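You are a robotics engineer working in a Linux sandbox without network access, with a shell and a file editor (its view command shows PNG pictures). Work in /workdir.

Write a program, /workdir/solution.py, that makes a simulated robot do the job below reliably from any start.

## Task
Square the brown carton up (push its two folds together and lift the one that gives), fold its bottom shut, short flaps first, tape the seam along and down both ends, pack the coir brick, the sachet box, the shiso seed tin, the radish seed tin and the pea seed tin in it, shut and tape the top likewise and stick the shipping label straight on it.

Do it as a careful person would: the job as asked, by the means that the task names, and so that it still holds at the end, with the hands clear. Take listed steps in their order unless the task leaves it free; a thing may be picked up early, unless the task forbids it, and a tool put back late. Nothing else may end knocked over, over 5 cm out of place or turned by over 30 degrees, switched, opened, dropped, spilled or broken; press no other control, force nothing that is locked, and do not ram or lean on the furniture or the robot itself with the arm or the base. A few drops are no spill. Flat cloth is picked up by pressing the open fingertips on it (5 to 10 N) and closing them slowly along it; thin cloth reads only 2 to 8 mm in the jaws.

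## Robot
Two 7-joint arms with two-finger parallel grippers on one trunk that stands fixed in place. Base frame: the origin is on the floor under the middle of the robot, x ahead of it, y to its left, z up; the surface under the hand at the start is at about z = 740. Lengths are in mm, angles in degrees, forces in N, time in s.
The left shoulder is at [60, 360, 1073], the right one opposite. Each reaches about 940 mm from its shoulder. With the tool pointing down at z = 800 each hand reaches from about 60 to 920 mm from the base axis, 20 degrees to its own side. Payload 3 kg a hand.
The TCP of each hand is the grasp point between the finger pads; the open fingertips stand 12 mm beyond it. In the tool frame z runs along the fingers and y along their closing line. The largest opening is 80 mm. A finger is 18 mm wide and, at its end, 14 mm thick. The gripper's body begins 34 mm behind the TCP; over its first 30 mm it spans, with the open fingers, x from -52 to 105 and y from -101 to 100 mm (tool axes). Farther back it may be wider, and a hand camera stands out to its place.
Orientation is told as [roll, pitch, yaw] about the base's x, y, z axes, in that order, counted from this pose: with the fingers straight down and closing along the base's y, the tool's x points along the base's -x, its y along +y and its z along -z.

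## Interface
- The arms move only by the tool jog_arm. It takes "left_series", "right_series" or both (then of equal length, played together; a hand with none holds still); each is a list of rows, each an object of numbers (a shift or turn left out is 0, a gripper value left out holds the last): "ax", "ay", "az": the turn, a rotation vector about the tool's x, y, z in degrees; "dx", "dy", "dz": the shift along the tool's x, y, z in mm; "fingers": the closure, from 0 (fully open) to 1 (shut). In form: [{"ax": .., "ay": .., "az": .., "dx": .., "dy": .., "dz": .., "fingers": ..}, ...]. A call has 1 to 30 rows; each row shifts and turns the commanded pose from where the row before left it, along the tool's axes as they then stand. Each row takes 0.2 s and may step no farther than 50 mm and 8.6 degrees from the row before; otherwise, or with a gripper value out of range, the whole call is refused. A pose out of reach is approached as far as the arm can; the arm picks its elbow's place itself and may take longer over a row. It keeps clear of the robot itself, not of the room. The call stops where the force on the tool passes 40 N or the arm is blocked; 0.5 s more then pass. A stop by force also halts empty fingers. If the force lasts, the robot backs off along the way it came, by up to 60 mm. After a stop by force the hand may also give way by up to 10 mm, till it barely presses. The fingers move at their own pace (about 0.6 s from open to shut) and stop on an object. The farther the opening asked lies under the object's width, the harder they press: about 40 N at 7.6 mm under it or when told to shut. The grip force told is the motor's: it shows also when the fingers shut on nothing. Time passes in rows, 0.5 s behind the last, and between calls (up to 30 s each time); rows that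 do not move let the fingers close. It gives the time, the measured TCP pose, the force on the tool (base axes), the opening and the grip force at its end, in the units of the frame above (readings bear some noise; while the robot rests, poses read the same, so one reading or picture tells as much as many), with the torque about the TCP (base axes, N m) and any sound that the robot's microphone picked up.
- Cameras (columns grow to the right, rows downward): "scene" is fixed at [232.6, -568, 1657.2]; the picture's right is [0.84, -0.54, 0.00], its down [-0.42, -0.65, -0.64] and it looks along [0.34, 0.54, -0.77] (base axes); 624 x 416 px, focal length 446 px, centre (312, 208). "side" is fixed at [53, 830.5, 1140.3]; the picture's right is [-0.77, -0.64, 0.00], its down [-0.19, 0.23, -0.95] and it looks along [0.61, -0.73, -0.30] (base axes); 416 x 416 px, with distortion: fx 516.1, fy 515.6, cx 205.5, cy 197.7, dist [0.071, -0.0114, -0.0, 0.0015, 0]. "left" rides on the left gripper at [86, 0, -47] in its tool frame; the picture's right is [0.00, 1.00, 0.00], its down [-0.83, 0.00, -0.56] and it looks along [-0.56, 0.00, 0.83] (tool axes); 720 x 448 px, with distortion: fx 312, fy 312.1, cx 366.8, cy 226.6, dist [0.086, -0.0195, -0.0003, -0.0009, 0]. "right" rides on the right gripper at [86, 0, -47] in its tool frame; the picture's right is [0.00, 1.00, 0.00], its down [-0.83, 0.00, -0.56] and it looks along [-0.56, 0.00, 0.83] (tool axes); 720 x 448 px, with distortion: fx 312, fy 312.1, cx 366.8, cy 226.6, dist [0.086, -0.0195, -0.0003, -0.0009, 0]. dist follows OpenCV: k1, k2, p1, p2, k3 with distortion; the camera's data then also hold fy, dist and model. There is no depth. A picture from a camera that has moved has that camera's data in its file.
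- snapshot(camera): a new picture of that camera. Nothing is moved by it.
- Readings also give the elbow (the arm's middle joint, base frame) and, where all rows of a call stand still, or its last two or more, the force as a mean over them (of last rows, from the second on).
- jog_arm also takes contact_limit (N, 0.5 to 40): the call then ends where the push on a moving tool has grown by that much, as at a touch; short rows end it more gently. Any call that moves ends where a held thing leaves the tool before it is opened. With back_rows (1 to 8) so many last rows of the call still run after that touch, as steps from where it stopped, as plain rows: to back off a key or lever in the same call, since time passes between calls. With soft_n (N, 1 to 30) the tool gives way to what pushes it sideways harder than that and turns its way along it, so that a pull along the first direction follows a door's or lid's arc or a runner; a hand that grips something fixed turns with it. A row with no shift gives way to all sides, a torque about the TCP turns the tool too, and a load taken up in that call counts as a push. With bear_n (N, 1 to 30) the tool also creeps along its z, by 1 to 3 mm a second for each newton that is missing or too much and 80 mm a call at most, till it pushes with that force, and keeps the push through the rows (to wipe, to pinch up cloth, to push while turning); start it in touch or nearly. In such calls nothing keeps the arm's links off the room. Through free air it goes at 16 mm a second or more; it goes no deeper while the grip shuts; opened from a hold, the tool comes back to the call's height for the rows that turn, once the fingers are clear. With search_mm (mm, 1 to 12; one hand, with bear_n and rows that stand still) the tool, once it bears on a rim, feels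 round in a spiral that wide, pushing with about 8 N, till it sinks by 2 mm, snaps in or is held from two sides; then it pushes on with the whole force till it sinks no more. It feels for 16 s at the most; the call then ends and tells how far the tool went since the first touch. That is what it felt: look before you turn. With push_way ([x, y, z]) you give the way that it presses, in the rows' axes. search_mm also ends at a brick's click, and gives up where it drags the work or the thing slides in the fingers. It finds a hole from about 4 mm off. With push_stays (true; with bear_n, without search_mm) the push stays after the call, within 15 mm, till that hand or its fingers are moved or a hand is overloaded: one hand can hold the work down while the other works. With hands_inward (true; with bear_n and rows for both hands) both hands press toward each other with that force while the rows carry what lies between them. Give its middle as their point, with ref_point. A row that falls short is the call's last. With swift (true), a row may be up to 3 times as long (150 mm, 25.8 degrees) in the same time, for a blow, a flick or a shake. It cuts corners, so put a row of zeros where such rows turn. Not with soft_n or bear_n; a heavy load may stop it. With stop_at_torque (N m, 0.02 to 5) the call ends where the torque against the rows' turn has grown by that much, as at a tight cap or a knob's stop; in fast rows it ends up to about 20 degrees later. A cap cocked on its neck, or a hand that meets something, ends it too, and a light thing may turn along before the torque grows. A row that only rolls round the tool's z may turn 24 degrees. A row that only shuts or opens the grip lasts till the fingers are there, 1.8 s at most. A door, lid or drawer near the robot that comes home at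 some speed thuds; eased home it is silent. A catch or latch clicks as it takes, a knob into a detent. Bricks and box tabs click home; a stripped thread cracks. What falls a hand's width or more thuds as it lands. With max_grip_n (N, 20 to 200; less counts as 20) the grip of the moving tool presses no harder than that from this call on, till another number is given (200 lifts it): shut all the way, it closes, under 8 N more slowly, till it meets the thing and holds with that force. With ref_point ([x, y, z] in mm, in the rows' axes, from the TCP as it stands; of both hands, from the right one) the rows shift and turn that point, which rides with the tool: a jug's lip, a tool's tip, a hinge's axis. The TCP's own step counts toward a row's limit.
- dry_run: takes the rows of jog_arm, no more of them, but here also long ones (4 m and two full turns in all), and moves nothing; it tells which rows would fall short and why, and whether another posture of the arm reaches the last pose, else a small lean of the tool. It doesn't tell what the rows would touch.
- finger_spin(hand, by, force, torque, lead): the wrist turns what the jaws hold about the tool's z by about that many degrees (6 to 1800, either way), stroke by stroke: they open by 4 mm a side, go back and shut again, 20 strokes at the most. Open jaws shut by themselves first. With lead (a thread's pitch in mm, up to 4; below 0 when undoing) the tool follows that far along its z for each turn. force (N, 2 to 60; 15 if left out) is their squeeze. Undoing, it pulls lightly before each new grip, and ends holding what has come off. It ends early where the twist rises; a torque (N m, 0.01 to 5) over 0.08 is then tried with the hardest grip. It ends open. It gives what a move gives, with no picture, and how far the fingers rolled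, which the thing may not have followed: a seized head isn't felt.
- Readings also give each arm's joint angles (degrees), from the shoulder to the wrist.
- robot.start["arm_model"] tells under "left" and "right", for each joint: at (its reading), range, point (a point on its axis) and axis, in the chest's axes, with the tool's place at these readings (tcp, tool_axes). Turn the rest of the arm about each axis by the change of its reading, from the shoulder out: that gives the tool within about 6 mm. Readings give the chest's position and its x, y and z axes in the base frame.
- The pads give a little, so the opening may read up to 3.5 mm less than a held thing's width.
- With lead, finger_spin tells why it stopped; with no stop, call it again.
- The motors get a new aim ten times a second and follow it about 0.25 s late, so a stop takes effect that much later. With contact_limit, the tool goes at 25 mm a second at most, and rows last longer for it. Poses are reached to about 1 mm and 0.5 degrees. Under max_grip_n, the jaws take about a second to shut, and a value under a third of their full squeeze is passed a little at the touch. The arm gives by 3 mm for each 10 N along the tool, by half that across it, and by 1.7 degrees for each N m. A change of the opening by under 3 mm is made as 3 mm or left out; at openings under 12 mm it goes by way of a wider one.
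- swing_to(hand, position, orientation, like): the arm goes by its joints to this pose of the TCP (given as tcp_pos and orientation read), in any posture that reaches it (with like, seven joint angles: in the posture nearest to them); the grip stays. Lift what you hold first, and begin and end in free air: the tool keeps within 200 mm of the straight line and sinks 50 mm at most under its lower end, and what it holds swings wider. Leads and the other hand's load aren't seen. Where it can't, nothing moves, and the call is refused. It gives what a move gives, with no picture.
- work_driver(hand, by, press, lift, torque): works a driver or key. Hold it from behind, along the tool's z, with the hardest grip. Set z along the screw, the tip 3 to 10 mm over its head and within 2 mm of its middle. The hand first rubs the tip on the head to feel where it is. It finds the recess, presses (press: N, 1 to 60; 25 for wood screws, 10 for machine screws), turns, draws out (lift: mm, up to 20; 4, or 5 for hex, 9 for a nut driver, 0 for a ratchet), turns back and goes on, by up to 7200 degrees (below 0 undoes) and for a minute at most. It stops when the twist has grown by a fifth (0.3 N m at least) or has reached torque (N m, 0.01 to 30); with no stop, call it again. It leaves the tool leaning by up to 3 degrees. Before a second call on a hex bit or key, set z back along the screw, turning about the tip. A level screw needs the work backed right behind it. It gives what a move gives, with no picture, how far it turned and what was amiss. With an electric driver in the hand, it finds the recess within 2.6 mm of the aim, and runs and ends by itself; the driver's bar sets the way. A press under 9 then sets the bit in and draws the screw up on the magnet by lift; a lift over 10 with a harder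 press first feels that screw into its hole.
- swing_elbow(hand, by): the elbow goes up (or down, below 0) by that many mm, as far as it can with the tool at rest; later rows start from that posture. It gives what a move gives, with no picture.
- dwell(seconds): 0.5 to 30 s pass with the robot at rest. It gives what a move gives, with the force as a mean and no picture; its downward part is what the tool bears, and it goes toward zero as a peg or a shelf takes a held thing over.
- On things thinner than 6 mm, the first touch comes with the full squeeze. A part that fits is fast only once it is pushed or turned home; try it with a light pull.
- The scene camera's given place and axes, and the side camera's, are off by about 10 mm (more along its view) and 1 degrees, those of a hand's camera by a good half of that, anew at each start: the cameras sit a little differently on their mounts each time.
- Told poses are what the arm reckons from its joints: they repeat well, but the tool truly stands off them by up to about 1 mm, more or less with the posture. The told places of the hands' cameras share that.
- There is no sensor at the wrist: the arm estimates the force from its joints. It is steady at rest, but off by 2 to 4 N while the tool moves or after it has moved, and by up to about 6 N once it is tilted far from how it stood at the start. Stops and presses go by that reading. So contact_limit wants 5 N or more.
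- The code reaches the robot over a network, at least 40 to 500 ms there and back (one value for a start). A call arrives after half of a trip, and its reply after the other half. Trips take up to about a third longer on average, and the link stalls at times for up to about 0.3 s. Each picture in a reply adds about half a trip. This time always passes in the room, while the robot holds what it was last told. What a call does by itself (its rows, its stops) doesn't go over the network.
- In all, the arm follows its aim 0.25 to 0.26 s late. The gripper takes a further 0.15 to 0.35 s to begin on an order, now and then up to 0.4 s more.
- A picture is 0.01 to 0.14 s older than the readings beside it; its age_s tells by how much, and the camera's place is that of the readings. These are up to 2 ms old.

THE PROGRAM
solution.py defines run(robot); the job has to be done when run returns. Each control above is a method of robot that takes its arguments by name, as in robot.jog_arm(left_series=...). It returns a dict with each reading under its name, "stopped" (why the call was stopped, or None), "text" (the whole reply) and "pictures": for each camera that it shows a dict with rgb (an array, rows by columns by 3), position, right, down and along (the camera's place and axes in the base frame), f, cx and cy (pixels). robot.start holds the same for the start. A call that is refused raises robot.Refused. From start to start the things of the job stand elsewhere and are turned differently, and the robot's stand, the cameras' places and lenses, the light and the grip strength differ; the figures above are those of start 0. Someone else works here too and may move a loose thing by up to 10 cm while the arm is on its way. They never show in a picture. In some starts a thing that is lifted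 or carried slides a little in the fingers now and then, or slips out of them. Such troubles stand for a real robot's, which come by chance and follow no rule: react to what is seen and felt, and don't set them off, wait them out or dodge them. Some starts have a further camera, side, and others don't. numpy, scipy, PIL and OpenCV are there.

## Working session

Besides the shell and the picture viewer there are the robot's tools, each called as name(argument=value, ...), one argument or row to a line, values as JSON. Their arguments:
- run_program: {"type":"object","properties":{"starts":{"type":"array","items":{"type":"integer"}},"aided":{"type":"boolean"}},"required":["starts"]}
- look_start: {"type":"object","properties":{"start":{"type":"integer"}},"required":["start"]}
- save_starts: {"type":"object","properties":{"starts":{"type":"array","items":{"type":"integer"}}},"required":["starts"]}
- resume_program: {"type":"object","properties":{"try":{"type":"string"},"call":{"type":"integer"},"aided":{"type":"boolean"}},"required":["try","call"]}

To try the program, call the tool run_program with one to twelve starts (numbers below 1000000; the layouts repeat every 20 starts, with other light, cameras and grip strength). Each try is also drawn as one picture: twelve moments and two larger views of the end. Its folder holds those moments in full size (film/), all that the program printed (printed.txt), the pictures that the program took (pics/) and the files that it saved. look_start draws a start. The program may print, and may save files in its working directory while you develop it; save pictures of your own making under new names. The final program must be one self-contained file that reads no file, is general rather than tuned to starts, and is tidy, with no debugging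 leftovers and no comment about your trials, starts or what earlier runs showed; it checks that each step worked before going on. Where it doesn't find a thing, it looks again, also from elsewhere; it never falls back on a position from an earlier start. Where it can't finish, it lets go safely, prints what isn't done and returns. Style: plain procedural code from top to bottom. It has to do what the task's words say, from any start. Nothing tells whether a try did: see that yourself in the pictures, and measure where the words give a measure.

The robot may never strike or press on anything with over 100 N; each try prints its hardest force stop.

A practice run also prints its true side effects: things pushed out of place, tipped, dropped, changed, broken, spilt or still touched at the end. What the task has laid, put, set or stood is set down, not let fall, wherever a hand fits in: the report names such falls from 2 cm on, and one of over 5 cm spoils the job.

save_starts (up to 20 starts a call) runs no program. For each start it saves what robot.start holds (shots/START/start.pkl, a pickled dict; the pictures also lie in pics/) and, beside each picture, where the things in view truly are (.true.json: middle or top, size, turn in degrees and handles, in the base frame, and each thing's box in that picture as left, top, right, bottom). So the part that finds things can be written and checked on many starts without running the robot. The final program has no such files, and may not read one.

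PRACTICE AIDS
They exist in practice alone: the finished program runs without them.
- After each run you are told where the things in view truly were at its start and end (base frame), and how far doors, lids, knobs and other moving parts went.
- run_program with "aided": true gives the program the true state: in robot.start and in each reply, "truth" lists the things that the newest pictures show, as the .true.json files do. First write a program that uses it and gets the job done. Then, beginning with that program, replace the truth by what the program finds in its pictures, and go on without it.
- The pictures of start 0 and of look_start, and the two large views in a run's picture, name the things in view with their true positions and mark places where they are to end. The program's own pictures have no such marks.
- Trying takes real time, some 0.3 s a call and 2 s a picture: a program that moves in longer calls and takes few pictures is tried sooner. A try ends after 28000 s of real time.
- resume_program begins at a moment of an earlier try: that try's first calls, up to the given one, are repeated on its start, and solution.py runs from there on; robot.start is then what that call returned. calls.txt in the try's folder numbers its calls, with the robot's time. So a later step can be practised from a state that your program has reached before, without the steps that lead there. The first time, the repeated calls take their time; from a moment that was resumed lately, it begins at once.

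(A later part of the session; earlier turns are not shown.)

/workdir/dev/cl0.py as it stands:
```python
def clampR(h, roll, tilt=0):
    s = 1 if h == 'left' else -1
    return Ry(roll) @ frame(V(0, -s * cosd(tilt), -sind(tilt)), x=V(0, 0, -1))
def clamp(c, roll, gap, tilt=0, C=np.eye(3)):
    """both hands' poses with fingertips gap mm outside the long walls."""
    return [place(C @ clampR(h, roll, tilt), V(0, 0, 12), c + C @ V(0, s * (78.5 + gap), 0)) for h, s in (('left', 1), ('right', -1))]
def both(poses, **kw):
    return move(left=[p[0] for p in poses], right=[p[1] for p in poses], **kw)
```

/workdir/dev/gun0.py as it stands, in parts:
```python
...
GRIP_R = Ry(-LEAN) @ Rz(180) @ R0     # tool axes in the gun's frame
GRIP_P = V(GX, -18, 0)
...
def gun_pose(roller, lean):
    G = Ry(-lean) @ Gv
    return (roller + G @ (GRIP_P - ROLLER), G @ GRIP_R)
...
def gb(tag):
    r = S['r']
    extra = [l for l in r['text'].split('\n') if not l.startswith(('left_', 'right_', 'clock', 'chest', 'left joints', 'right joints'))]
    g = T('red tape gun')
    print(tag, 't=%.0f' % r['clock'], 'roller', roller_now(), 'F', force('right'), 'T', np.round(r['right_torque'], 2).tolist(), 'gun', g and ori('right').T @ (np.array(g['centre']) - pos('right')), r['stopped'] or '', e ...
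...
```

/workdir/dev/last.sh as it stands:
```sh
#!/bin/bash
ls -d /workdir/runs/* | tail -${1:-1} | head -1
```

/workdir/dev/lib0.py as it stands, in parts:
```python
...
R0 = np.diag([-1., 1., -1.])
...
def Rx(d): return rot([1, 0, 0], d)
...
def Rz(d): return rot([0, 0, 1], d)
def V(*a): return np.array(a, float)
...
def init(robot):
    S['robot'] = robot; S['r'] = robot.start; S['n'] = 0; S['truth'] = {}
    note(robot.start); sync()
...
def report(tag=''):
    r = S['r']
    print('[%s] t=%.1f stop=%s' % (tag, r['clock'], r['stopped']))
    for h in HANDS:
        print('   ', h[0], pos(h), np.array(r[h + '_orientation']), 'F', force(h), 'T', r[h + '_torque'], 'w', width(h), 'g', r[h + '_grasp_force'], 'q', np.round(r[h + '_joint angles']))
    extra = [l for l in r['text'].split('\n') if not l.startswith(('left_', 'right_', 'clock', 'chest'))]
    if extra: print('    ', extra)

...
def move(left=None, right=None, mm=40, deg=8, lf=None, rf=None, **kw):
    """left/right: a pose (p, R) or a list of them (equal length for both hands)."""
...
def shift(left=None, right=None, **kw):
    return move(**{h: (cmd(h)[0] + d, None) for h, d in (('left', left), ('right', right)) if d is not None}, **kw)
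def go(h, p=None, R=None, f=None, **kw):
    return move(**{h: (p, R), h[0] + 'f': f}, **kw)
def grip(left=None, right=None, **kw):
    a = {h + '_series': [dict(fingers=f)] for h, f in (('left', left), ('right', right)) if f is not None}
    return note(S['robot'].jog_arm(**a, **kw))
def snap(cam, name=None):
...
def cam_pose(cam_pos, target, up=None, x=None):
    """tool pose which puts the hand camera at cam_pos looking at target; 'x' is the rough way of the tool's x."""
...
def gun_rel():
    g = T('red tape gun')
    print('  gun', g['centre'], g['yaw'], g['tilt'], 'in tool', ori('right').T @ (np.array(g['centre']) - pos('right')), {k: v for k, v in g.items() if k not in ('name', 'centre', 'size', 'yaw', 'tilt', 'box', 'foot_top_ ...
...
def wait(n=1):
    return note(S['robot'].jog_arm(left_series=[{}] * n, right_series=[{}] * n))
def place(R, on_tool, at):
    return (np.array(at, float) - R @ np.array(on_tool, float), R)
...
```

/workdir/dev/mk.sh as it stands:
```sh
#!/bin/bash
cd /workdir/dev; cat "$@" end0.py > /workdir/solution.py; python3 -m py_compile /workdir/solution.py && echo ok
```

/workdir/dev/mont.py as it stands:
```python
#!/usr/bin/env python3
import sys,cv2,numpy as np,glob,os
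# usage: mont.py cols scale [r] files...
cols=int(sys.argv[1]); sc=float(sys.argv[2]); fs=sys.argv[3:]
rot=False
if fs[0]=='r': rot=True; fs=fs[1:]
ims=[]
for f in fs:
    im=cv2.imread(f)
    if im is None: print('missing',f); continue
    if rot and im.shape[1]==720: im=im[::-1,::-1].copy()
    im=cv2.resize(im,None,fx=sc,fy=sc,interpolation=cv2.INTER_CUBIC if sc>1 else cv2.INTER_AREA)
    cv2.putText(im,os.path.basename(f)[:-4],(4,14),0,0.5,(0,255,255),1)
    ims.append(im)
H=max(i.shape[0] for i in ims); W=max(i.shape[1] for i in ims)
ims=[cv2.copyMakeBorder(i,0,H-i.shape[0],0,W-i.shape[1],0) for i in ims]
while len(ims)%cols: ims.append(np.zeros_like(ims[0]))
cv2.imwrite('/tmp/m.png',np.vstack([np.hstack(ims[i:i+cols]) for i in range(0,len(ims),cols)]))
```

```bash
cd /workdir/dev; d=$(./last.sh); cut -c1-250 $d/log.txt | head -20; ./mont.py 1 1.6 $d/l0.png $d/l1.png
```

```text
start t=256 c=[557.0, 167.0, 866.0] yaw -180.0 tilt 90 [87.4] baB=43 frB=44 leB=90 riB=92 riT=1 | FL[1.2 0.4 0.2] FR[-1.4  0.5 -2.3]  
[] t=255.7 stop=None
    l [ 475.3   89.4 1010.9] [  0.2 -19.9   0. ] F [1.2 0.4 0.2] T [0.25, 0.19, 0.15] w 64.0 g 0.1 q [-107.   13.  141.  144.  -35.   34.   62.]
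    r [ 737.2 -160.  1163.3] [ -0.3 -63.8  90.5] F [-1.4  0.5 -2.3] T [-0.05, 0.27, -0.23] w 21.9 g 20.0 q [-50.  52.  78.  90.  14.  57. -84.]
     ["left joints allow a turn about the tool's z of: [290.0, -60.0]", "right joints allow a turn about the tool's z of: [220.0, -160.0]"]
[] t=266.8 stop=None
    l [ 553.7  -18.1 1115.7] [-179.8   55.8  -90.1] F [ 0.7  0.  -1.1] T [0.16, -0.08, 0.41] w 64.0 g 0.1 q [-48.  83.  86. 122.  74.  44.  24.]
    r [ 585.8 -159.8 1303.3] [  0.1 -63.9  90.1] F [-0.3  0.7 -2.5] T [-0.12, 0.32, -0.06] w 21.9 g 19.7 q [-84.  41. 111. 111.  23.  58. -76.]
     ["left joints allow a turn about the tool's z of: [240.0, -90.0]"]
STOPPED stopped in row 3 (left hand): the arm was blocked (hand on something outside); the commanded pose is now the measured one
[] t=268.9 stop=stopped in row 3 (left hand): the arm was blocked (hand on something outside); the commanded pose is now the measured one
    l [ 556.6  -71.9 1097.1] [-177.5   55.2  -88.7] F [-0.9 -0.1  0.3] T [0.31, 0.0, 0.42] w 64.0 g 0.2 q [-39.  82.  83. 115.  76.  47.  20.]
    r [ 584.6 -158.4 1303.8] [  0.2 -63.9  90.1] F [ 0.7  0.8 -1.2] T [-0.26, 0.37, 0.09] w 21.9 g 19.9 q [-84.  41. 111. 111.  23.  58. -76.]
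     ["left joints allow a turn about the tool's z of: [230.0, -100.0]", 'the left wrist leant on something, up to 49 N', 'hardest press of base, trunk or arm so far: 43 N', 'stops so far: 1', 'stopped in row 3 (left hand): the arm was blocked (hand 
     {'centre': [562.0, 123.0, 863.0], 'size': [220.0, 101.0, 4.0], 'yaw': -180.0, 'tilt': 89}
    inside {'top': [562.0, 47.0, 909.0], 'size': [208.0, 138.0], 'yaw': -180.0}
    back bottom flap {'centre': [556.0, -3.0, 944.0], 'axis': [-1.0, 0.0, 0.0], 'pivot': [556.0, -29.0, 917.0], 'now': 42.9}
    right bottom flap {'centre': [485.0, 45.0, 910.0], 'axis': [0.04, 1.0, -0.02], 'pivot': [447.0, 47.0, 911.0], 'now': 91.5}
    front bottom flap {'centre': [562.0, 89.0, 929.0], 'axis': [1.0, 0.0, 0.0], 'pivot': [562.0, 124.0, 913.0], 'now': 66.9}
    back wall {'centre': [556.0, -31.0, 866.0], 'axis': [0.0, 0.02, 1.0], 'pivot': [446.0, -29.0, 866.0], 'now': 92.6}
missing /workdir/runs/035_start16/l1.png[ WARN:0@0.020] global loadsave.cpp:275 findDecoder imread_('/workdir/runs/035_start16/l1.png'): can't open/read file: check file path/integrity
```

View /tmp/m.png

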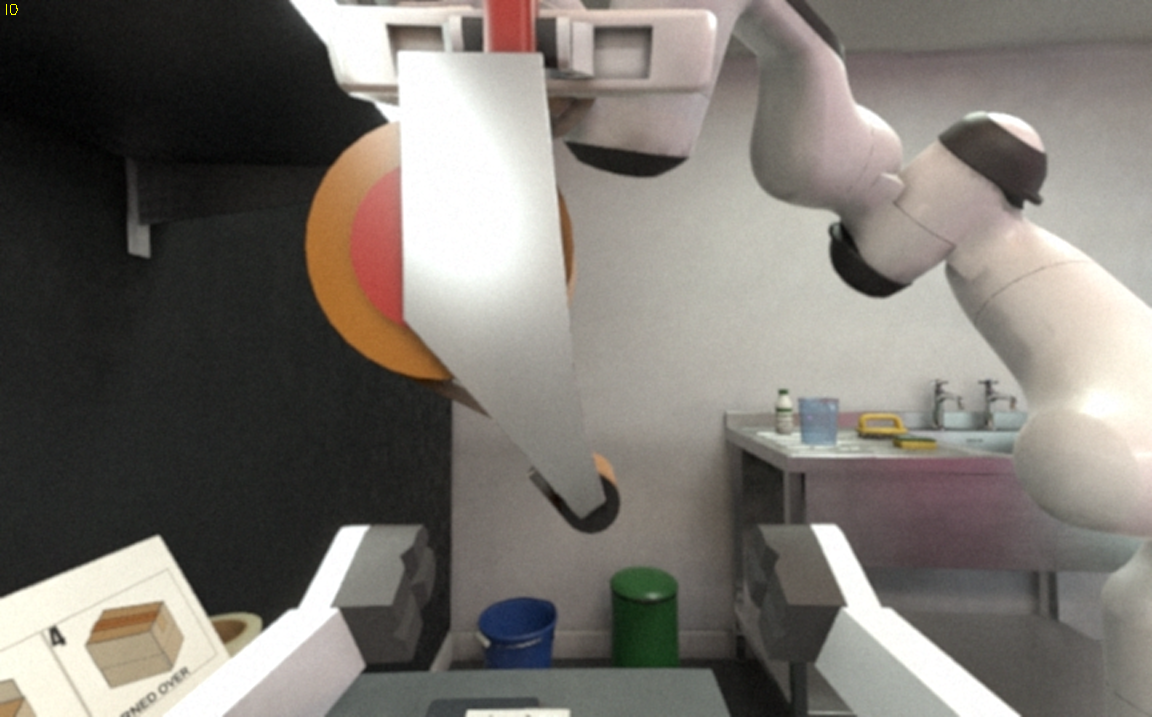

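```bash
cd /workdir/runs/033_start16; cut -c1-230 log.txt | grep -v "^\[" ; python3 -c "
import cv2,numpy as np
ims=[]
for n in ['c0','c1','c30','c50','c2','c3']:
    im=cv2.imread(n+'.png')[90:330,80:340]; im=cv2.resize(im,None,fx=2.2,fy=2.2,interpolation=cv2.INTER_CUBIC); cv2.putText(im,n,(5,20),0,.7,(0,255,255),2); ims.append(im)
cv2.imwrite('/tmp/m.png',np.vstack([np.hstack(ims[:3]),np.hstack(ims[3:])]))"
```

```text
start t=309 c=[557.0, 167.0, 866.0] yaw -180.0 tilt 90 [87.4] baB=90 frB=90 leB=90 riB=91 riT=1 | FL[ 0.7 -0.3 16.6] FR[1.3 0.8 6. ]  
left off t=312 c=[557.0, 167.0, 866.0] yaw -180.0 tilt 90 [87.4] baB=90 frB=90 leB=90 riB=91 riT=1 | FL[ 1.5 -0.7  0.6] FR[-0.2  0.6  6.7]  
    l [574.1 209.3 995.3] [ -0.1 -34.8 -89.8] F [ 1.2 -0.2 -1.2] T [-0.02, 0.04, 0.24] w 64.0 g 0.0 q [ -36.    4.   44.  130.   43.   50. -111.]
    r [ 657.7   90.5 1132.2] [  1.6 -64.1  88.4] F [-0.9 -0.5  5.7] T [-0.23, 0.54, -0.16] w 21.9 g 20.2 q [-27.  50.  76.  98.  15.  30. -76.]
left on t=324 c=[557.0, 167.0, 866.0] yaw -180.0 tilt 90 [92.6] baB=90 frB=90 leB=90 riB=91 | FL[-2.1  0.5 11.4] FR[-1.4 -0.1  5.8]  
x 30 t=326 roller [582.9  90.5 929.6] F [2.3 0.1 5.1] T [0.06, 0.5, 0.07] gun [ 53.6 -16.7  28. ]  ['heard: rip']
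   rest t=327 roller [583.   90.5 929.6] F [2.1 0.  5. ] T [0.04, 0.5, 0.06] gun [ 53.6 -16.6  28. ]  
x -10 t=329 roller [543.1  90.1 929.7] F [1.4 0.6 5.4] T [0.01, 0.48, -0.01] gun [ 53.6 -17.3  28.3]  ['heard: rip']
   rest t=330 roller [543.1  90.1 929.7] F [1.2 0.6 5.5] T [-0.02, 0.48, -0.03] gun [ 53.6 -17.3  28.3]  
x -60 t=332 roller [494.2  90.1 929.7] F [ 1.2 -0.3  9.9] T [-0.04, 0.39, -0.01] gun [ 53.5 -17.4  28.4]  ['heard: rip, rip']
   rest t=334 roller [494.2  90.1 929.7] F [ 1.  -0.4 10. ] T [-0.04, 0.4, -0.02] gun [ 53.5 -17.4  28.4]  
x -105 t=336 roller [449.4  89.3 929.4] F [ 1.5  1.1 10. ] T [-0.23, 0.46, -0.06] gun [ 53.4 -17.2  27.9]  ['heard: rip']
   rest t=337 roller [449.3  89.2 929.4] F [1.5 1.1 9.9] T [-0.23, 0.43, -0.05] gun [ 53.4 -17.3  27.9]  
x -130 t=340 roller [424.8  90.4 928.2] F [ 0.2  0.3 -1.1] T [-0.2, 0.35, -0.01] gun [ 54.2 -17.4  28.4]  
   rest t=341 roller [424.7  90.4 928.2] F [ 0.2  0.3 -1.1] T [-0.21, 0.35, -0.01] gun [ 54.3 -17.5  28.3]  
 t=341 c=[557.0, 168.0, 866.0] yaw -180.0 tilt 90 [87.4] baB=90 frB=90 riB=91 | FL[-2.   1.4 11.5] FR[ 0.2  0.3 -1.1]  
x -160 t=344 roller [394.6  89.9 927. ] F [ 0.2  1.8 -1.8] T [-0.12, 0.32, -0.07] gun [ 53.9 -16.6  28.8]  
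   rest t=345 roller [394.5  90.  927.1] F [ 0.1  1.7 -1.7] T [-0.12, 0.32, -0.07] gun [ 54.  -16.7  28.6]  
 t=345 c=[557.0, 168.0, 866.0] yaw -180.0 tilt 90 [87.4] baB=90 frB=90 riB=91 | FL[-1.5  1.2 11.6] FR[ 0.1  1.7 -1.7]  
x -189 t=347 roller [365.6  89.7 927. ] F [ 0.   0.6 -2.1] T [0.09, 0.32, -0.03] gun [ 54.2 -17.6  28.1]  
   rest t=348 roller [365.6  89.7 927. ] F [ 0.   0.7 -2.1] T [0.09, 0.32, -0.04] gun [ 53.8 -16.6  28.8]  
 t=348 c=[557.0, 168.0, 866.0] yaw -180.0 tilt 90 [87.4] baB=90 frB=90 riB=91 | FL[-1.5  1.2 11.5] FR[ 0.   0.7 -2.1]  
a 15 t=351 roller [368.1  89.9 908. ] F [-0.3  1.3 -0.4] T [-0.18, 0.21, -0.02] gun [ 53.9 -17.1  28.7]  
 t=351 c=[557.0, 168.0, 866.0] yaw -180.0 tilt 90 [87.4] baB=90 frB=90 riB=91 | FL[-1.1  0.9 11.2] FR[-0.3  1.3 -0.4]  
a 30 t=353 roller [375.9  89.7 889.6] F [ 0.4  0.5 -2.2] T [-0.05, 0.29, -0.01] gun [ 53.4 -17.3  28.8]  
 t=353 c=[558.0, 168.0, 866.0] yaw -180.0 tilt 90 [87.4] baB=90 frB=90 riB=91 | FL[-1.5  1.2 11.9] FR[ 0.4  0.5 -2.2]  
a 40 t=355 roller [383.4  90.3 879.2] F [ 0.4 -0.1 -2. ] T [-0.05, 0.19, -0.15] gun [ 54.3 -16.8  28.4]  
 t=355 c=[558.0, 168.0, 866.0] yaw -180.0 tilt 90 [87.4] baB=90 frB=90 riB=91 riT=1 | FL[-1.   0.9 11.5] FR[ 0.4 -0.1 -2. ]  
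a 50 t=357 roller [390.1  90.7 874.3] F [-6.3  1.  13. ] T [-0.2, 0.71, -0.28] gun [ 54.8 -14.5  27.2]  
 t=357 c=[558.0, 168.0, 866.0] yaw -180.0 tilt 90 [87.4] baB=90 frB=90 riB=91 riT=1 | FL[-0.2  0.9 10.8] FR[-6.3  1.  13. ]  
a 60 t=360 roller [401.   92.5 871.2] F [-7.   1.1 25.4] T [-0.03, 0.83, -0.2] gun [55.3 -7.8 25.9]  
 t=360 c=[558.0, 168.0, 866.0] yaw -180.0 tilt 90 [87.4] baB=90 frB=90 riB=91 riT=1 | FL[ 0.7  0.6 10.2] FR[-7.   1.1 25.4]  
a 70 t=361 roller [414.5  92.3 867.9] F [-4.9  0.1 33.5] T [-0.13, 0.82, -0.11] gun [52.6 -2.3 24.1]  
 t=361 c=[558.0, 168.0, 866.0] yaw -180.0 tilt 90 [87.4] baB=90 frB=90 riB=92 riT=1 | FL[1.3 0.5 9. ] FR[-4.9  0.1 33.5]  
away t=367 roller [304.3  -0.8 995.6] F [ 0.3  0.3 -1.7] T [-0.2, 0.37, 0.09] gun [ 50.5 -16.9  26.3]  ['heard: snap']
 t=376 c=[557.0, 169.0, 866.0] yaw -180.0 tilt 90 [87.4] baB=90 frB=90 frT=1 riB=92 riT=1 | FL[1.1 0.4 0.5] FR[ 0.2  0.2 -2.7]  
```

View /tmp/m.png

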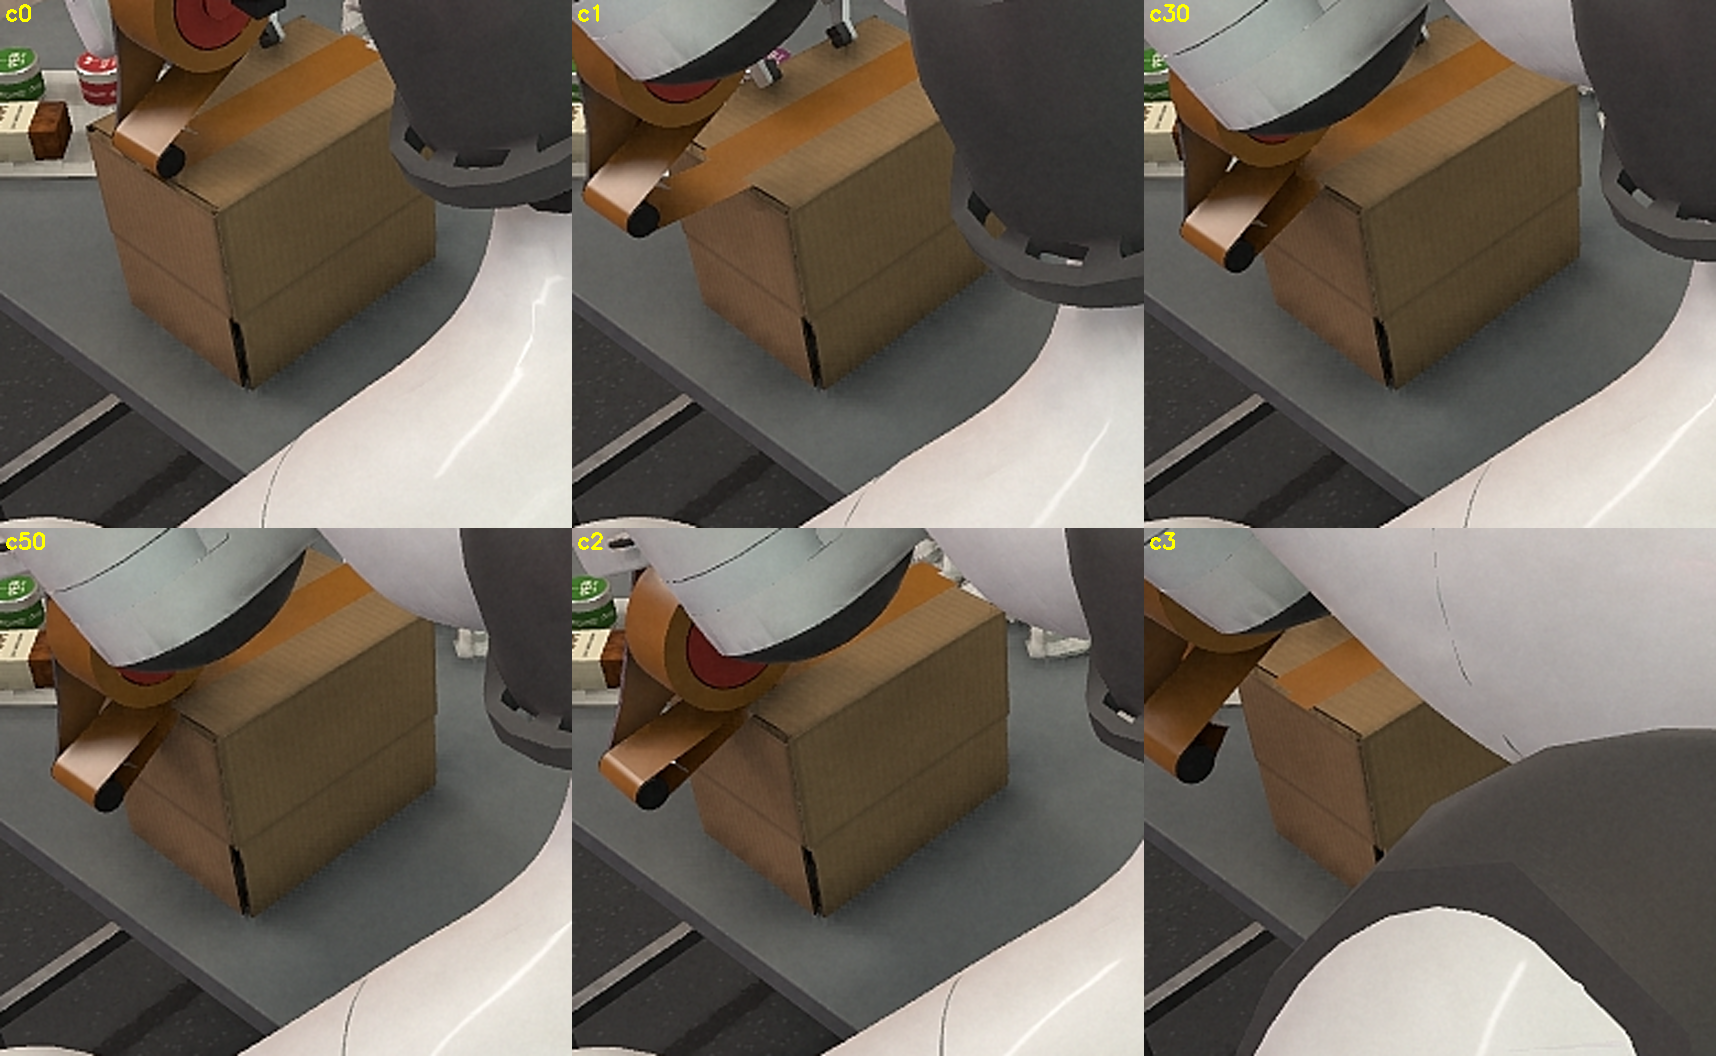

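```bash
cd /workdir; cat > dev/e26.py <<'EOF'
def run(robot):
    init(robot); snap('scene')
    G = Rz(10); g = V(605, -250, 769)
    h = g + G @ GRIP_P
    RL = Rx(-25) @ Rz(-90) @ R0
    move(right=(h + V(0, 0, 200), G @ Rz(90) @ R0), left=place(RL, V(9, 0, 12), V(560, 195, 800)), rf=0.4, lf=0.2)
    go('right', h + V(0, 0, 120), G @ GRIP_R)
    go('right', h + V(0, 0, 20), mm=20)
    go('right', h, mm=5, contact_limit=6)
    grip(right=1); wait(2); gun_rel()
    go('right', h + V(0, 0, 30), mm=10)
    go('right', h + V(-60, 0, 250), mm=25); gun_rel()
    go('left', *place(RL, V(9, 0, 12), V(560, 195, 744)), mm=5)
    move(right=gun_pose(V(660, -110, 850), 0), mm=30, deg=6); wait(3); report('upright'); gb('ready')
EOF
cd dev; ./mk.sh lib0.py cl0.py fl0.py gun0.py e26.py
```

```text
ok
```

run_program(
  starts=[16],
  aided=true,
)

```text
start 16: the program ran to its end; ended at 30 s after 12 calls; force stops 0; side effects: kit carton left is still touched; kit gun is still touched; picture: runs/036_start16/film.png
truly, at the start (base frame, mm): brown carton middle [560.0, 105.0, 742.0], turned -90.0 degrees; coir brick middle [514.0, 429.0, 763.0], turned 44.0 degrees; brown carton inside top [515.0, 105.0, 818.0], turned -90.0 degrees; sachet box middle [606.0, 323.0, 761.0], turned 37.0 degrees; shiso seed tin middle [691.0, 368.0, 766.0], turned 33.0 degrees; radish seed tin middle [631.0, 438.0, 766.0], turned 43.0 degrees; pea seed tin middle [571.0, 507.0, 766.0], turned 53.0 degrees; shipping label middle [622.0, -400.0, 815.0], turned -90.0 degrees; brown carton back bottom flap middle [471.0, -45.0, 751.0], turned to 0.0 degrees (shut 90.0, open 0.0); brown carton right bottom flap middle [475.0, -80.0, 744.0], turned to -0.0 degrees (shut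 90.0, open 0.0); brown carton back wall middle [560.0, -45.0, 751.0], turned to 178.0 degrees (shut 90.0, open 0.0); brown carton right wall middle [560.0, -80.0, 744.0], turned to 2.0 degrees (shut 90.0, open 0.0); picking board middle [595.0, 406.0, 743.0], turned 41.0 degrees; brown carton back top flap middle [649.0, -45.0, 751.0], turned to 0.0 degrees (shut 90.0, open 0.0); brown carton right top flap middle [645.0, -80.0, 744.0], turned to -0.0 degrees (shut 90.0, open 0.0); brown carton front bottom flap middle [471.0, 105.0, 742.0], turned to 0.0 degrees (shut 90.0, open 0.0)
truly, at the end (base frame, mm): brown carton middle [560.0, 105.0, 742.0], turned -90.0 degrees; coir brick middle [514.0, 429.0, 763.0], turned 44.0 degrees; brown carton inside top [516.0, 105.0, 818.0], turned -90.0 degrees; sachet box middle [606.0, 323.0, 761.0], turned 37.0 degrees; shiso seed tin middle [691.0, 368.0, 766.0], turned 33.0 degrees; radish seed tin middle [631.0, 438.0, 766.0], turned 43.0 degrees; pea seed tin middle [571.0, 507.0, 766.0], turned 53.0 degrees; shipping label middle [622.0, -400.0, 815.0], turned -90.0 degrees; brown carton left wall middle [560.0, 140.0, 748.0], turned to 2.0 degrees (shut 90.0, open 0.0); red tape gun middle [709.0, -111.0, 990.0], turned 37.0 degrees; brown carton left bottom flap middle [475.0, 140.0, 748.0], turned to 0.0 degrees (shut 90.0, open 0.0); brown carton left top flap middle [645.0, 140.0, 748.0], turned to 0.0 degrees (shut 90.0, open 0.0); brown carton front bottom flap middle [471.0, 105.0, 742.0], turned to 0.0 degrees (shut 90.0, open 0.0); brown carton front top flap middle [649.0, 105.0, 742.0], turned to 0.0 degrees (shut 90.0, open 0.0); picking board middle [595.0, 406.0, 743.0], turned 41.0 degrees; brown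 carton back wall middle [560.0, -45.0, 751.0], turned to 178.0 degrees (shut 90.0, open 0.0)
truly, parts that move: brown carton back bottom flap turns from 90 (shut) to 0 (open) degrees: 0 at the start, 0 to 0 on the way, 0 at the end; brown carton right bottom flap turns from 90 (shut) to 0 (open) degrees: -0 at the start, -0 to -0 on the way, -0 at the end; brown carton back wall turns from 90 (shut) to 0 (open) degrees: 178 at the start, 178 to 178 on the way, 178 at the end; brown carton right wall turns from 90 (shut) to 0 (open) degrees: 2 at the start, 2 to 2 on the way, 2 at the end; brown carton back top flap turns from 90 (shut) to 0 (open) degrees: 0 at the start, 0 to 0 on the way, 0 at the end; brown carton right top flap turns from 90 (shut) to 0 (open) degrees: -0 at the start, -0 to -0 on the way, -0 at the end; brown carton front bottom flap turns from 90 (shut) to 0 (open) degrees: 0 at the start, 0 to 0 on the way, 0 at the end; brown carton left wall turns from 90 (shut) to 0 (open) degrees: 2 at the start, 2 to 2 on the way, 2 at the end
```

```bash
cd /workdir/dev; d=$(./last.sh); cut -c1-250 $d/log.txt | head -20; tail -2 $d/calls.txt
```

```text
  gun [605.0, -251.0, 769.0] 10.0 0 in tool [ 56.5 -17.4  26.9] {'handles': [[516.0, -284.0, 769.0]]}
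  gun [545.0, -251.0, 1019.0] 10.0 0 in tool [ 56.6 -17.7  27.1] {'handles': [[456.0, -284.0, 1019.0]]}
[upright] t=29.6 stop=None
    l [560.4 191.6 763.2] [  0.1 -25.1 -90. ] F [-1.3 -0.9 10.6] T [0.28, 0.14, 0.27] w 64.0 g 0.1 q [  -2.   32.   18.  129.   48.   20. -122.]
    r [ 692.1 -111.  1053. ] [ -0.7 -64.1  90.7] F [-1.1  0.2 -2. ] T [-0.09, 0.22, -0.21] w 21.9 g 20.1 q [  27.   24.  -22.  102.   79.   75. -121.]
     ["left joints allow a turn about the tool's z of: [170.0, -250.0]", "right joints allow a turn about the tool's z of: [240.0, -80.0]"]
ready t=30 roller [ 661.2 -110.7  849.8] F [-1.1  0.2 -2. ] T [-0.09, 0.22, -0.21] gun [ 56.8 -16.6  27.5]  
11 27.8 s jog_arm
12 29.6 s jog_arm
```

```bash
cd /workdir; cat > dev/e27.py <<'EOF'
def run(robot):
    init(robot); snap('scene')
    top = lambda y: np.interp(y, [-155, 65, 215], [751, 754.5, 746])
    def at(x, y, press, lean, mm=8, tag=None):
        move(right=gun_pose(V(x, y, top(y) + 12 - press), lean), mm=mm, deg=5); gb('  x%d y%d p%d l%d' % (x, y, press, lean))
    # A: light force, lift straight
    y = -110
    at(665, y, -10, 0, 30); at(665, y, 1, 0, 3); at(600, y, 1, 0)
    for p in (-10, -30, -60, -100, -150): at(600, y, p, 0, 5)
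    snap('scene', 'c0')
    # B: firm, lift straight
    at(530, y, -10, 0, 30); at(530, y, 4, 0, 3); at(470, y, 4, 0)
    for p in (-5, -10, -20, -30, -45, -60, -100, -150): at(470, y, p, 0, 5)
    snap('scene', 'c1')
    # C: lean forward 60, then rock back
    y = -40
    at(665, y, -60, 60, 30); at(665, y, -10, 60, 20); at(665, y, 5, 60, 3); at(600, y, 5, 60)
    for l in (30, 0, -15, -25, -33, -38): at(600, y, 3, l)
    for p in (-3, -6, -10, -15, -20, -30, -60, -100): at(600, y, p, -38, 3)
    # D: lean back 30
    at(530, y, -10, -30, 30); at(530, y, 4, -30, 3); at(470, y, 4, -30)
    for d in (10, 20, 40, 60, 100): at(470 - d, y, -d, -30, 5)
    at(500, y, -150, 0, 20)
    move(right=gun_pose(V(560, -300, 950), 0))
    shift(left=V(0, 0, 150))
    move(left=cam_pose(V(560, 20, 1000), V(560, -60, 750), x=[0, 1, 0])); snap('left', 'l0')
EOF
cd dev; ./mk.sh lib0.py cl0.py fl0.py gun0.py e27.py
```

```text
ok
```

resume_program(
  try="036_start16",
  call=12,
  aided=true,
)

```text
start 16: the program ran to its end; ended at 136 s after 53 calls; force stops 0; side effects: kit gun is still touched; picture: runs/037_start16/film.png
truly, at the start (base frame, mm): brown carton middle [560.0, 105.0, 742.0], turned -90.0 degrees; coir brick middle [514.0, 429.0, 763.0], turned 44.0 degrees; brown carton inside top [515.0, 105.0, 818.0], turned -90.0 degrees; sachet box middle [606.0, 323.0, 761.0], turned 37.0 degrees; shiso seed tin middle [691.0, 368.0, 766.0], turned 33.0 degrees; radish seed tin middle [631.0, 438.0, 766.0], turned 43.0 degrees; pea seed tin middle [571.0, 507.0, 766.0], turned 53.0 degrees; shipping label middle [622.0, -400.0, 815.0], turned -90.0 degrees; brown carton back bottom flap middle [471.0, -45.0, 751.0], turned to 0.0 degrees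 (shut 90.0, open 0.0); brown carton right bottom flap middle [475.0, -80.0, 744.0], turned to -0.0 degrees (shut 90.0, open 0.0); brown carton back wall middle [560.0, -45.0, 751.0], turned to 178.0 degrees (shut 90.0, open 0.0); brown carton right wall middle [560.0, -80.0, 744.0], turned to 2.0 degrees (shut 90.0, open 0.0); picking board middle [595.0, 406.0, 743.0], turned 41.0 degrees; brown carton back top flap middle [649.0, -45.0, 751.0], turned to 0.0 degrees (shut 90.0, open 0.0); brown carton right top flap middle [645.0, -80.0, 744.0], turned to -0.0 degrees (shut 90.0, open 0.0); brown carton front bottom flap middle [471.0, 105.0, 742.0], turned to 0.0 degrees (shut 90.0, open 0.0)
truly, at the end (base frame, mm): brown carton middle [560.0, 106.0, 742.0], turned -90.0 degrees; coir brick middle [514.0, 429.0, 763.0], turned 44.0 degrees; brown carton inside top [516.0, 106.0, 818.0], turned -90.0 degrees; sachet box middle [606.0, 323.0, 761.0], turned 37.0 degrees; shiso seed tin middle [691.0, 368.0, 766.0], turned 33.0 degrees; radish seed tin middle [631.0, 438.0, 766.0], turned 43.0 degrees; pea seed tin middle [571.0, 507.0, 766.0], turned 53.0 degrees; shipping label middle [622.0, -400.0, 815.0], turned -90.0 degrees; red tape gun middle [607.0, -301.0, 1091.0], turned -179.0 degrees; brown carton back wall middle [560.0, -44.0, 751.0], turned to 178.0 degrees (shut 90.0, open 0.0); brown carton right wall middle [560.0, -80.0, 744.0], turned to 2.0 degrees (shut 90.0, open 0.0); brown carton back bottom flap middle [472.0, -44.0, 751.0], turned to 0.5 degrees (shut 90.0, open 0.0); brown carton back top flap middle [649.0, -44.0, 751.0], turned to 0.4 degrees (shut 90.0, open 0.0); brown carton right bottom flap middle [475.0, -79.0, 744.0], turned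 to -0.1 degrees (shut 90.0, open 0.0); brown carton right top flap middle [645.0, -79.0, 744.0], turned to 0.0 degrees (shut 90.0, open 0.0); brown carton front bottom flap middle [472.0, 106.0, 742.0], turned to 0.1 degrees (shut 90.0, open 0.0)
truly, parts that move: brown carton back bottom flap turns from 90 (shut) to 0 (open) degrees: 0 at the start, 0 to 0.5 on the way, 0.5 at the end; brown carton right bottom flap turns from 90 (shut) to 0 (open) degrees: -0 at the start, -0.1 to -0 on the way, -0.1 at the end; brown carton back wall turns from 90 (shut) to 0 (open) degrees: 178 at the start, 178 to 178 on the way, 178 at the end; brown carton right wall turns from 90 (shut) to 0 (open) degrees: 2 at the start, 2 to 2 on the way, 2 at the end; brown carton back top flap turns from 90 (shut) to 0 (open) degrees: 0 at the start, 0 to 0.4 on the way, 0.4 at the end; brown carton right top flap turns from 90 (shut) to 0 (open) degrees: -0 at the start, -0.1 to -0 on the way, 0 at the end; brown carton front bottom flap turns from 90 (shut) to 0 (open) degrees: 0 at the start, 0 to 0.1 on the way, 0.1 at the end; brown carton left wall turns from 90 (shut) to 0 (open) degrees: 2 at the start, 2 to 2 on the way, 2 at the end
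```

```bash
cd /workdir/dev; d=$(./last.sh); cut -c1-170 $d/log.txt | head -70; ./mont.py 1 1.5 $d/l0.png
```

```text
  x665 y-110 p-10 l0 t=32 roller [ 663.8 -110.8  773.9] F [ 0.3  0.1 -1.9] T [-0.14, 0.26, -0.08] gun [ 56.3 -16.6  27.7]  
  x665 y-110 p1 l0 t=33 roller [ 663.2 -110.4  765.4] F [-0.5  0.5  5.3] T [-0.24, 0.28, -0.17] gun [ 56.7 -16.8  27.5]  
  x600 y-110 p1 l0 t=36 roller [ 598.5 -110.7  765.9] F [-0.1  0.   4.4] T [-0.03, 0.44, 0.06] gun [ 56.6 -16.7  26.7]  
  x600 y-110 p-10 l0 t=38 roller [ 598.8 -109.4  774. ] F [-0.2  0.6 -1.9] T [-0.14, 0.27, -0.14] gun [ 56.5 -16.6  27.4]  
  x600 y-110 p-30 l0 t=39 roller [ 598.4 -109.8  794.3] F [ 0.  -0.2 -2.4] T [0.0, 0.19, -0.08] gun [ 57.  -16.8  26.9]  
  x600 y-110 p-60 l0 t=41 roller [ 598.6 -109.9  824.3] F [-0.9 -0.4 -3.6] T [0.15, 0.08, -0.1] gun [ 57.  -16.8  27.1]  
  x600 y-110 p-100 l0 t=44 roller [ 599.4 -109.5  864.5] F [-0.3 -0.3 -2.9] T [0.08, 0.21, -0.13] gun [ 57.4 -17.   26.8]  
  x600 y-110 p-150 l0 t=47 roller [ 599.6 -109.2  914.3] F [ 0.3 -0.9 -1.9] T [-0.08, 0.18, -0.1] gun [ 56.9 -16.8  27.3]  
  x530 y-110 p-10 l0 t=49 roller [ 527.6 -111.1  774.4] F [-0.9  0.1 -1. ] T [-0.19, 0.22, -0.1] gun [ 57.  -17.   26.8]  
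  x530 y-110 p4 l0 t=51 roller [ 527.9 -111.   765.9] F [ 0.5  0.1 11.1] T [-0.17, 0.52, -0.06] gun [ 57.2 -16.5  27.1]  
  x470 y-110 p4 l0 t=54 roller [ 469.3 -110.4  765.5] F [ 1.7 -0.9 10.1] T [0.03, 0.57, 0.06] gun [ 56.9 -16.7  27.4]  
  x470 y-110 p-5 l0 t=55 roller [ 467.8 -110.9  769.7] F [ 0.4 -0.5 -2.7] T [0.12, 0.3, -0.05] gun [ 57.1 -16.6  27.7]  
  x470 y-110 p-10 l0 t=56 roller [ 468.1 -110.2  774.9] F [ 0.4  0.5 -2.8] T [0.09, 0.42, 0.02] gun [ 56.7 -17.3  26.8]  
  x470 y-110 p-20 l0 t=58 roller [ 468.5 -110.7  785.2] F [-0.4  0.5 -4. ] T [0.16, 0.36, -0.05] gun [ 56.8 -16.9  27.4]  
  x470 y-110 p-30 l0 t=59 roller [ 468.9 -110.8  794.9] F [-1.  -0.4 -2. ] T [-0.09, 0.38, -0.18] gun [ 56.9 -16.5  26.4]  
  x470 y-110 p-45 l0 t=60 roller [ 469.4 -110.8  810.7] F [-1.2 -0.8 -1.9] T [0.02, 0.18, -0.21] gun [ 57.2 -17.   27.7]  
  x470 y-110 p-60 l0 t=62 roller [ 468.9 -110.5  825. ] F [-0.7  0.1 -2.9] T [-0.09, 0.04, -0.22] gun [ 56.7 -16.5  27.1]  
  x470 y-110 p-100 l0 t=64 roller [ 469.1 -111.1  865.4] F [ 0.  -0.4 -2. ] T [-0.1, 0.3, -0.08] gun [ 57.2 -17.3  26.9]  
  x470 y-110 p-150 l0 t=67 roller [ 469.  -110.3  915.3] F [-0.8 -0.9 -2.9] T [0.09, 0.24, -0.14] gun [ 57.1 -17.4  26.9]  
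  x665 y-40 p-60 l60 t=73 roller [662.2 -42.6 823.3] F [-0.8  0.8 -2.5] T [-0.21, 0.61, -0.23] gun [ 56.8 -16.7  27. ]  
  x665 y-40 p-10 l60 t=75 roller [662.7 -42.1 773.9] F [-2.   1.5 -2.2] T [-0.07, 0.65, -0.13] gun [ 56.9 -16.6  27.1]  
  x665 y-40 p5 l60 t=76 roller [666.3 -41.5 765.4] F [0.2 1.9 4.1] T [-0.29, 0.08, 0.01] gun [ 56.  -17.5  26.9]  
  x600 y-40 p5 l60 t=79 roller [601.4 -41.6 765.4] F [-0.1  0.9  3.5] T [-0.19, -0.2, -0.21] gun [ 56.6 -17.5  27.1]  
  x600 y-40 p3 l30 t=83 roller [600.7 -41.2 764.1] F [-0.6  1.4  3.7] T [-0.22, 0.01, -0.15] gun [ 56.3 -18.9  27.3]  
  x600 y-40 p3 l0 t=87 roller [596.8 -40.5 763.7] F [-0.6  0.9  5.7] T [-0.21, 0.44, -0.1] gun [ 56.  -16.4  26.9]  
  x600 y-40 p3 l-15 t=89 roller [597.2 -40.3 762.7] F [-0.5  0.2  0.9] T [-0.2, 0.45, 0.07] gun [ 56.1 -16.3  26.9]  
  x600 y-40 p3 l-25 t=91 roller [598.5 -40.9 762.1] F [-1.8 -0.6  0.6] T [-0.09, 0.33, -0.14] gun [ 56.2 -15.9  26.3]  
  x600 y-40 p3 l-33 t=93 roller [598.2 -41.  763. ] F [-0.7  0.2 -0.5] T [-0.12, 0.29, -0.1] gun [ 55.6 -17.   26.4]  
  x600 y-40 p3 l-38 t=94 roller [598.  -40.3 763.3] F [-1.3  0.4  0.5] T [-0.16, 0.36, -0.15] gun [ 55.4 -16.9  26.8]  
  x600 y-40 p-3 l-38 t=96 roller [600.  -40.2 765.8] F [ 0.1  0.  -2.5] T [-0.03, 0.09, -0.07] gun [ 56.1 -17.   27. ]  
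  x600 y-40 p-6 l-38 t=98 roller [597.6 -40.1 770.3] F [ 0.1  0.8 -3.1] T [0.01, 0.04, -0.04] gun [ 55.3 -17.3  26.7]  
  x600 y-40 p-10 l-38 t=99 roller [598.4 -41.  773.7] F [ 0.7  0.3 -2.2] T [0.04, 0.03, -0.01] gun [ 55.4 -17.5  26.6]  
  x600 y-40 p-15 l-38 t=100 roller [598.1 -40.1 779.2] F [ 0.5  0.  -2.6] T [0.09, -0.01, -0.06] gun [ 55.6 -18.1  26.8]  
  x600 y-40 p-20 l-38 t=102 roller [599.  -40.8 784.3] F [ 0.4  0.1 -2.7] T [0.03, -0.01, -0.03] gun [ 55.6 -17.1  26.6]  
  x600 y-40 p-30 l-38 t=103 roller [598.5 -40.5 794.6] F [-0.2 -0.6 -2.5] T [0.0, -0.15, -0.07] gun [ 55.6 -17.4  26.1]  
  x600 y-40 p-60 l-38 t=106 roller [599.2 -39.9 823.3] F [ 0.2  0.1 -3.3] T [0.08, 0.01, 0.03] gun [ 55.1 -17.5  26.4]  
  x600 y-40 p-100 l-38 t=110 roller [598.9 -41.3 864.4] F [-1.2 -0.5 -3.1] T [-0.11, 0.01, -0.28] gun [ 56.1 -17.3  26.8]  
  x530 y-40 p-10 l-30 t=111 roller [526.8 -42.1 775.9] F [ 0.8 -1.4 -3. ] T [0.23, 0.09, -0.09] gun [ 56.2 -17.1  26.4]  
  x530 y-40 p4 l-30 t=113 roller [525.6 -40.3 764.3] F [ 0.2 -0.6  2.7] T [0.09, 0.52, -0.15] gun [ 56.1 -17.6  26.9]  
  x470 y-40 p4 l-30 t=116 roller [466.7 -40.9 762.5] F [-0.6  0.3  0.5] T [0.06, 0.42, -0.09] gun [ 55.7 -16.9  26.3]  
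  x460 y-40 p-10 l-30 t=118 roller [458.4 -41.  775.2] F [ 0.  -0.3 -2.4] T [-0.07, 0.07, -0.17] gun [ 56.2 -17.3  26.6]  
  x450 y-40 p-20 l-30 t=119 roller [447.5 -40.7 785.3] F [ 0.8  0.8 -2.1] T [-0.06, -0.09, 0.04] gun [ 55.4 -17.7  27. ]  
  x430 y-40 p-40 l-30 t=121 roller [427.8 -40.4 805.4] F [ 1.  -0.4 -3.4] T [0.1, -0.01, -0.05] gun [ 55.7 -17.6  26.9]  
  x410 y-40 p-60 l-30 t=123 roller [407.5 -40.4 826.2] F [ 1.1 -0.7 -2.5] T [0.0, 0.03, 0.08] gun [ 55.9 -16.8  26.9]  
  x370 y-40 p-100 l-30 t=127 roller [367.7 -39.8 866.5] F [ 0.2 -0.2 -2.9] T [0.02, 0.05, -0.04] gun [ 55.6 -17.7  27.2]  
  x500 y-40 p-150 l0 t=129 roller [496.3 -40.1 915.6] F [-0.5  0.7 -2.7] T [0.01, 0.45, -0.2] gun [ 55.8 -17.7  26.7]  
```

View /tmp/m.png

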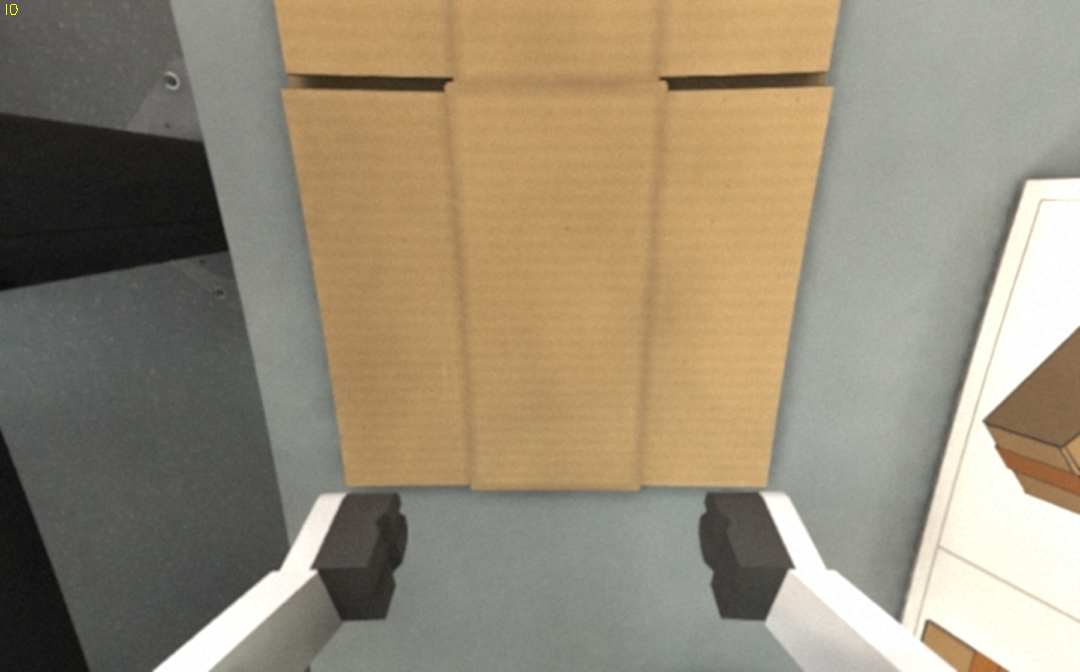

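```bash
cd /workdir/dev; ./mont.py 2 1.1 ../runs/030_start16/l0.png ../runs/033_start16/l2.png ../runs/031_start16/l0.png ../runs/032_start16/l0.png; cut -c1-200 ../runs/031_start16/log.txt | grep -v "^\[\|^ t=" | head -30; cut -c1-200 ../runs/032_start16/log.txt | grep -v "^\[\|^ t=" | head -30
```

```text
    l [702.9 223.5 932.3] [ 177.6   80.7 -112.5] F [-1.1 -0.9 -0.8] T [0.26, 0.11, 0.54] w 64.0 g 0.1 q [-158.  -75.  130.   71.  124.  142.   53.]
    r [ 657.9   90.2 1132.2] [  1.6 -64.1  88.3] F [-0.4  0.7  6.3] T [-0.22, 0.48, -0.29] w 21.9 g 20.7 q [-27.  50.  76.  98.  15.  30. -76.]
     ["left joints allow a turn about the tool's z of: [280.0, -60.0]"]
    l [642.2 192.6 929.4] [180.   75.2 -91.1] F [ 1.   0.6 -0.9] T [0.12, -0.14, 0.18] w 64.0 g 0.0 q [-143.  -61.  130.  108.  127.  136.   41.]
    r [ 657.7   90.4 1132.2] [  1.5 -64.1  88.4] F [0.4 0.2 5.6] T [-0.04, 0.39, -0.23] w 21.9 g 19.5 q [-27.  50.  76.  98.  15.  30. -76.]
     ["left joints allow a turn about the tool's z of: [270.0, -80.0]"]
start t=278 c=[557.0, 167.0, 866.0] yaw -180.0 tilt 90 [87.4] baB=90 frB=90 leB=90 riB=91 riT=1 | FL[ 0.2 -0.1 16.6] FR[-0.3  0.7 -1.3]  
near t=280 roller [681.8  89.5 858.8] F [ 0.4  1.5 -1.7] T [-0.17, 0.36, 0.08] gun [ 53.4 -16.8  29. ]  
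s -60 p 7 t=283 roller [678.3  89.4 858.3] F [ 3.   0.6 -2.3] T [-0.01, -0.27, -0.19] gun [ 53.3 -18.4  28.1]  
s -45 p 7 t=286 roller [677.1  89.3 873.2] F [ 3.9  1.5 -3.3] T [-0.21, -0.31, -0.08] gun [ 53.3 -18.5  28. ]  
s -45 p 12 t=289 roller [673.4  89.8 873.2] F [ 3.9  0.1 -2.4] T [-0.04, -0.35, 0.0] gun [ 53.4 -19.5  27.9]  
s -25 p 12 t=292 roller [671.7  89.8 893.3] F [ 3.1 -0.3 -2.9] T [-0.08, -0.39, -0.18] gun [ 53.5 -19.9  27.8]  
s -5 p 12 t=296 roller [671.9  89.3 914.3] F [ 2.2 -0.8 -2.3] T [-0.18, -0.35, -0.1] gun [ 53.3 -20.3  27.9]  
s 5 p 8 t=299 roller [671.7  89.3 921.5] F [ 0.3  0.6 -1.3] T [-0.17, 0.03, -0.15] gun [ 53.7 -18.7  28.3]  
s 12 p 5 t=301 roller [671.9  89.8 925.3] F [-0.1  1.4 -1.6] T [-0.2, -0.02, -0.16] gun [ 54.6 -18.5  28.2]  
s 19 p 4 t=304 roller [669.7  90.  928.1] F [3.3 0.9 0.8] T [-0.04, -0.09, 0.08] gun [ 54.6 -18.3  28.2]  ['heard: rip']
s 35 p 4 t=307 roller [657.6  89.8 929.8] F [5.5 0.1 5.4] T [-0.09, -0.45, 0.03] gun [ 53.  -20.8  28.2]  
s 60 p 4 t=311 roller [633.8  91.  930.3] F [5.1 1.  7.2] T [0.11, -0.53, 0.07] gun [ 50.5 -27.5  26.4]  
left off t=314 c=[506.0, 171.0, 866.0] yaw -176.0 tilt 90 [87.6] baB=53 frB=53 leB=90 riB=91 | FL[1.6 0.3 0.6] FR[ 0.6  0.2 -2.3]  ['heard: rip']
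    l [724.  220.6 916.4] [-177.5   81.2 -114.9] F [0.6 0.1 0.2] T [0.18, -0.21, 0.27] w 64.0 g 0.0 q [-164.  -94.  113.   46.  154.  144.   69.]
    r [ 658.2   89.  1130.4] [  0.6 -64.   89.3] F [ 0.3  0.3 -2.5] T [0.03, 0.26, -0.04] w 21.9 g 19.9 q [-27.  50.  76.  98.  14.  30. -76.]
     ['left hand out of reach, approached as far as the arm can: row 3 (row 3: joint 1 at its end (1 is at the shoulder); short by 16.0 mm and 4.0 degrees)', "left joints allow a turn about the tool's
```

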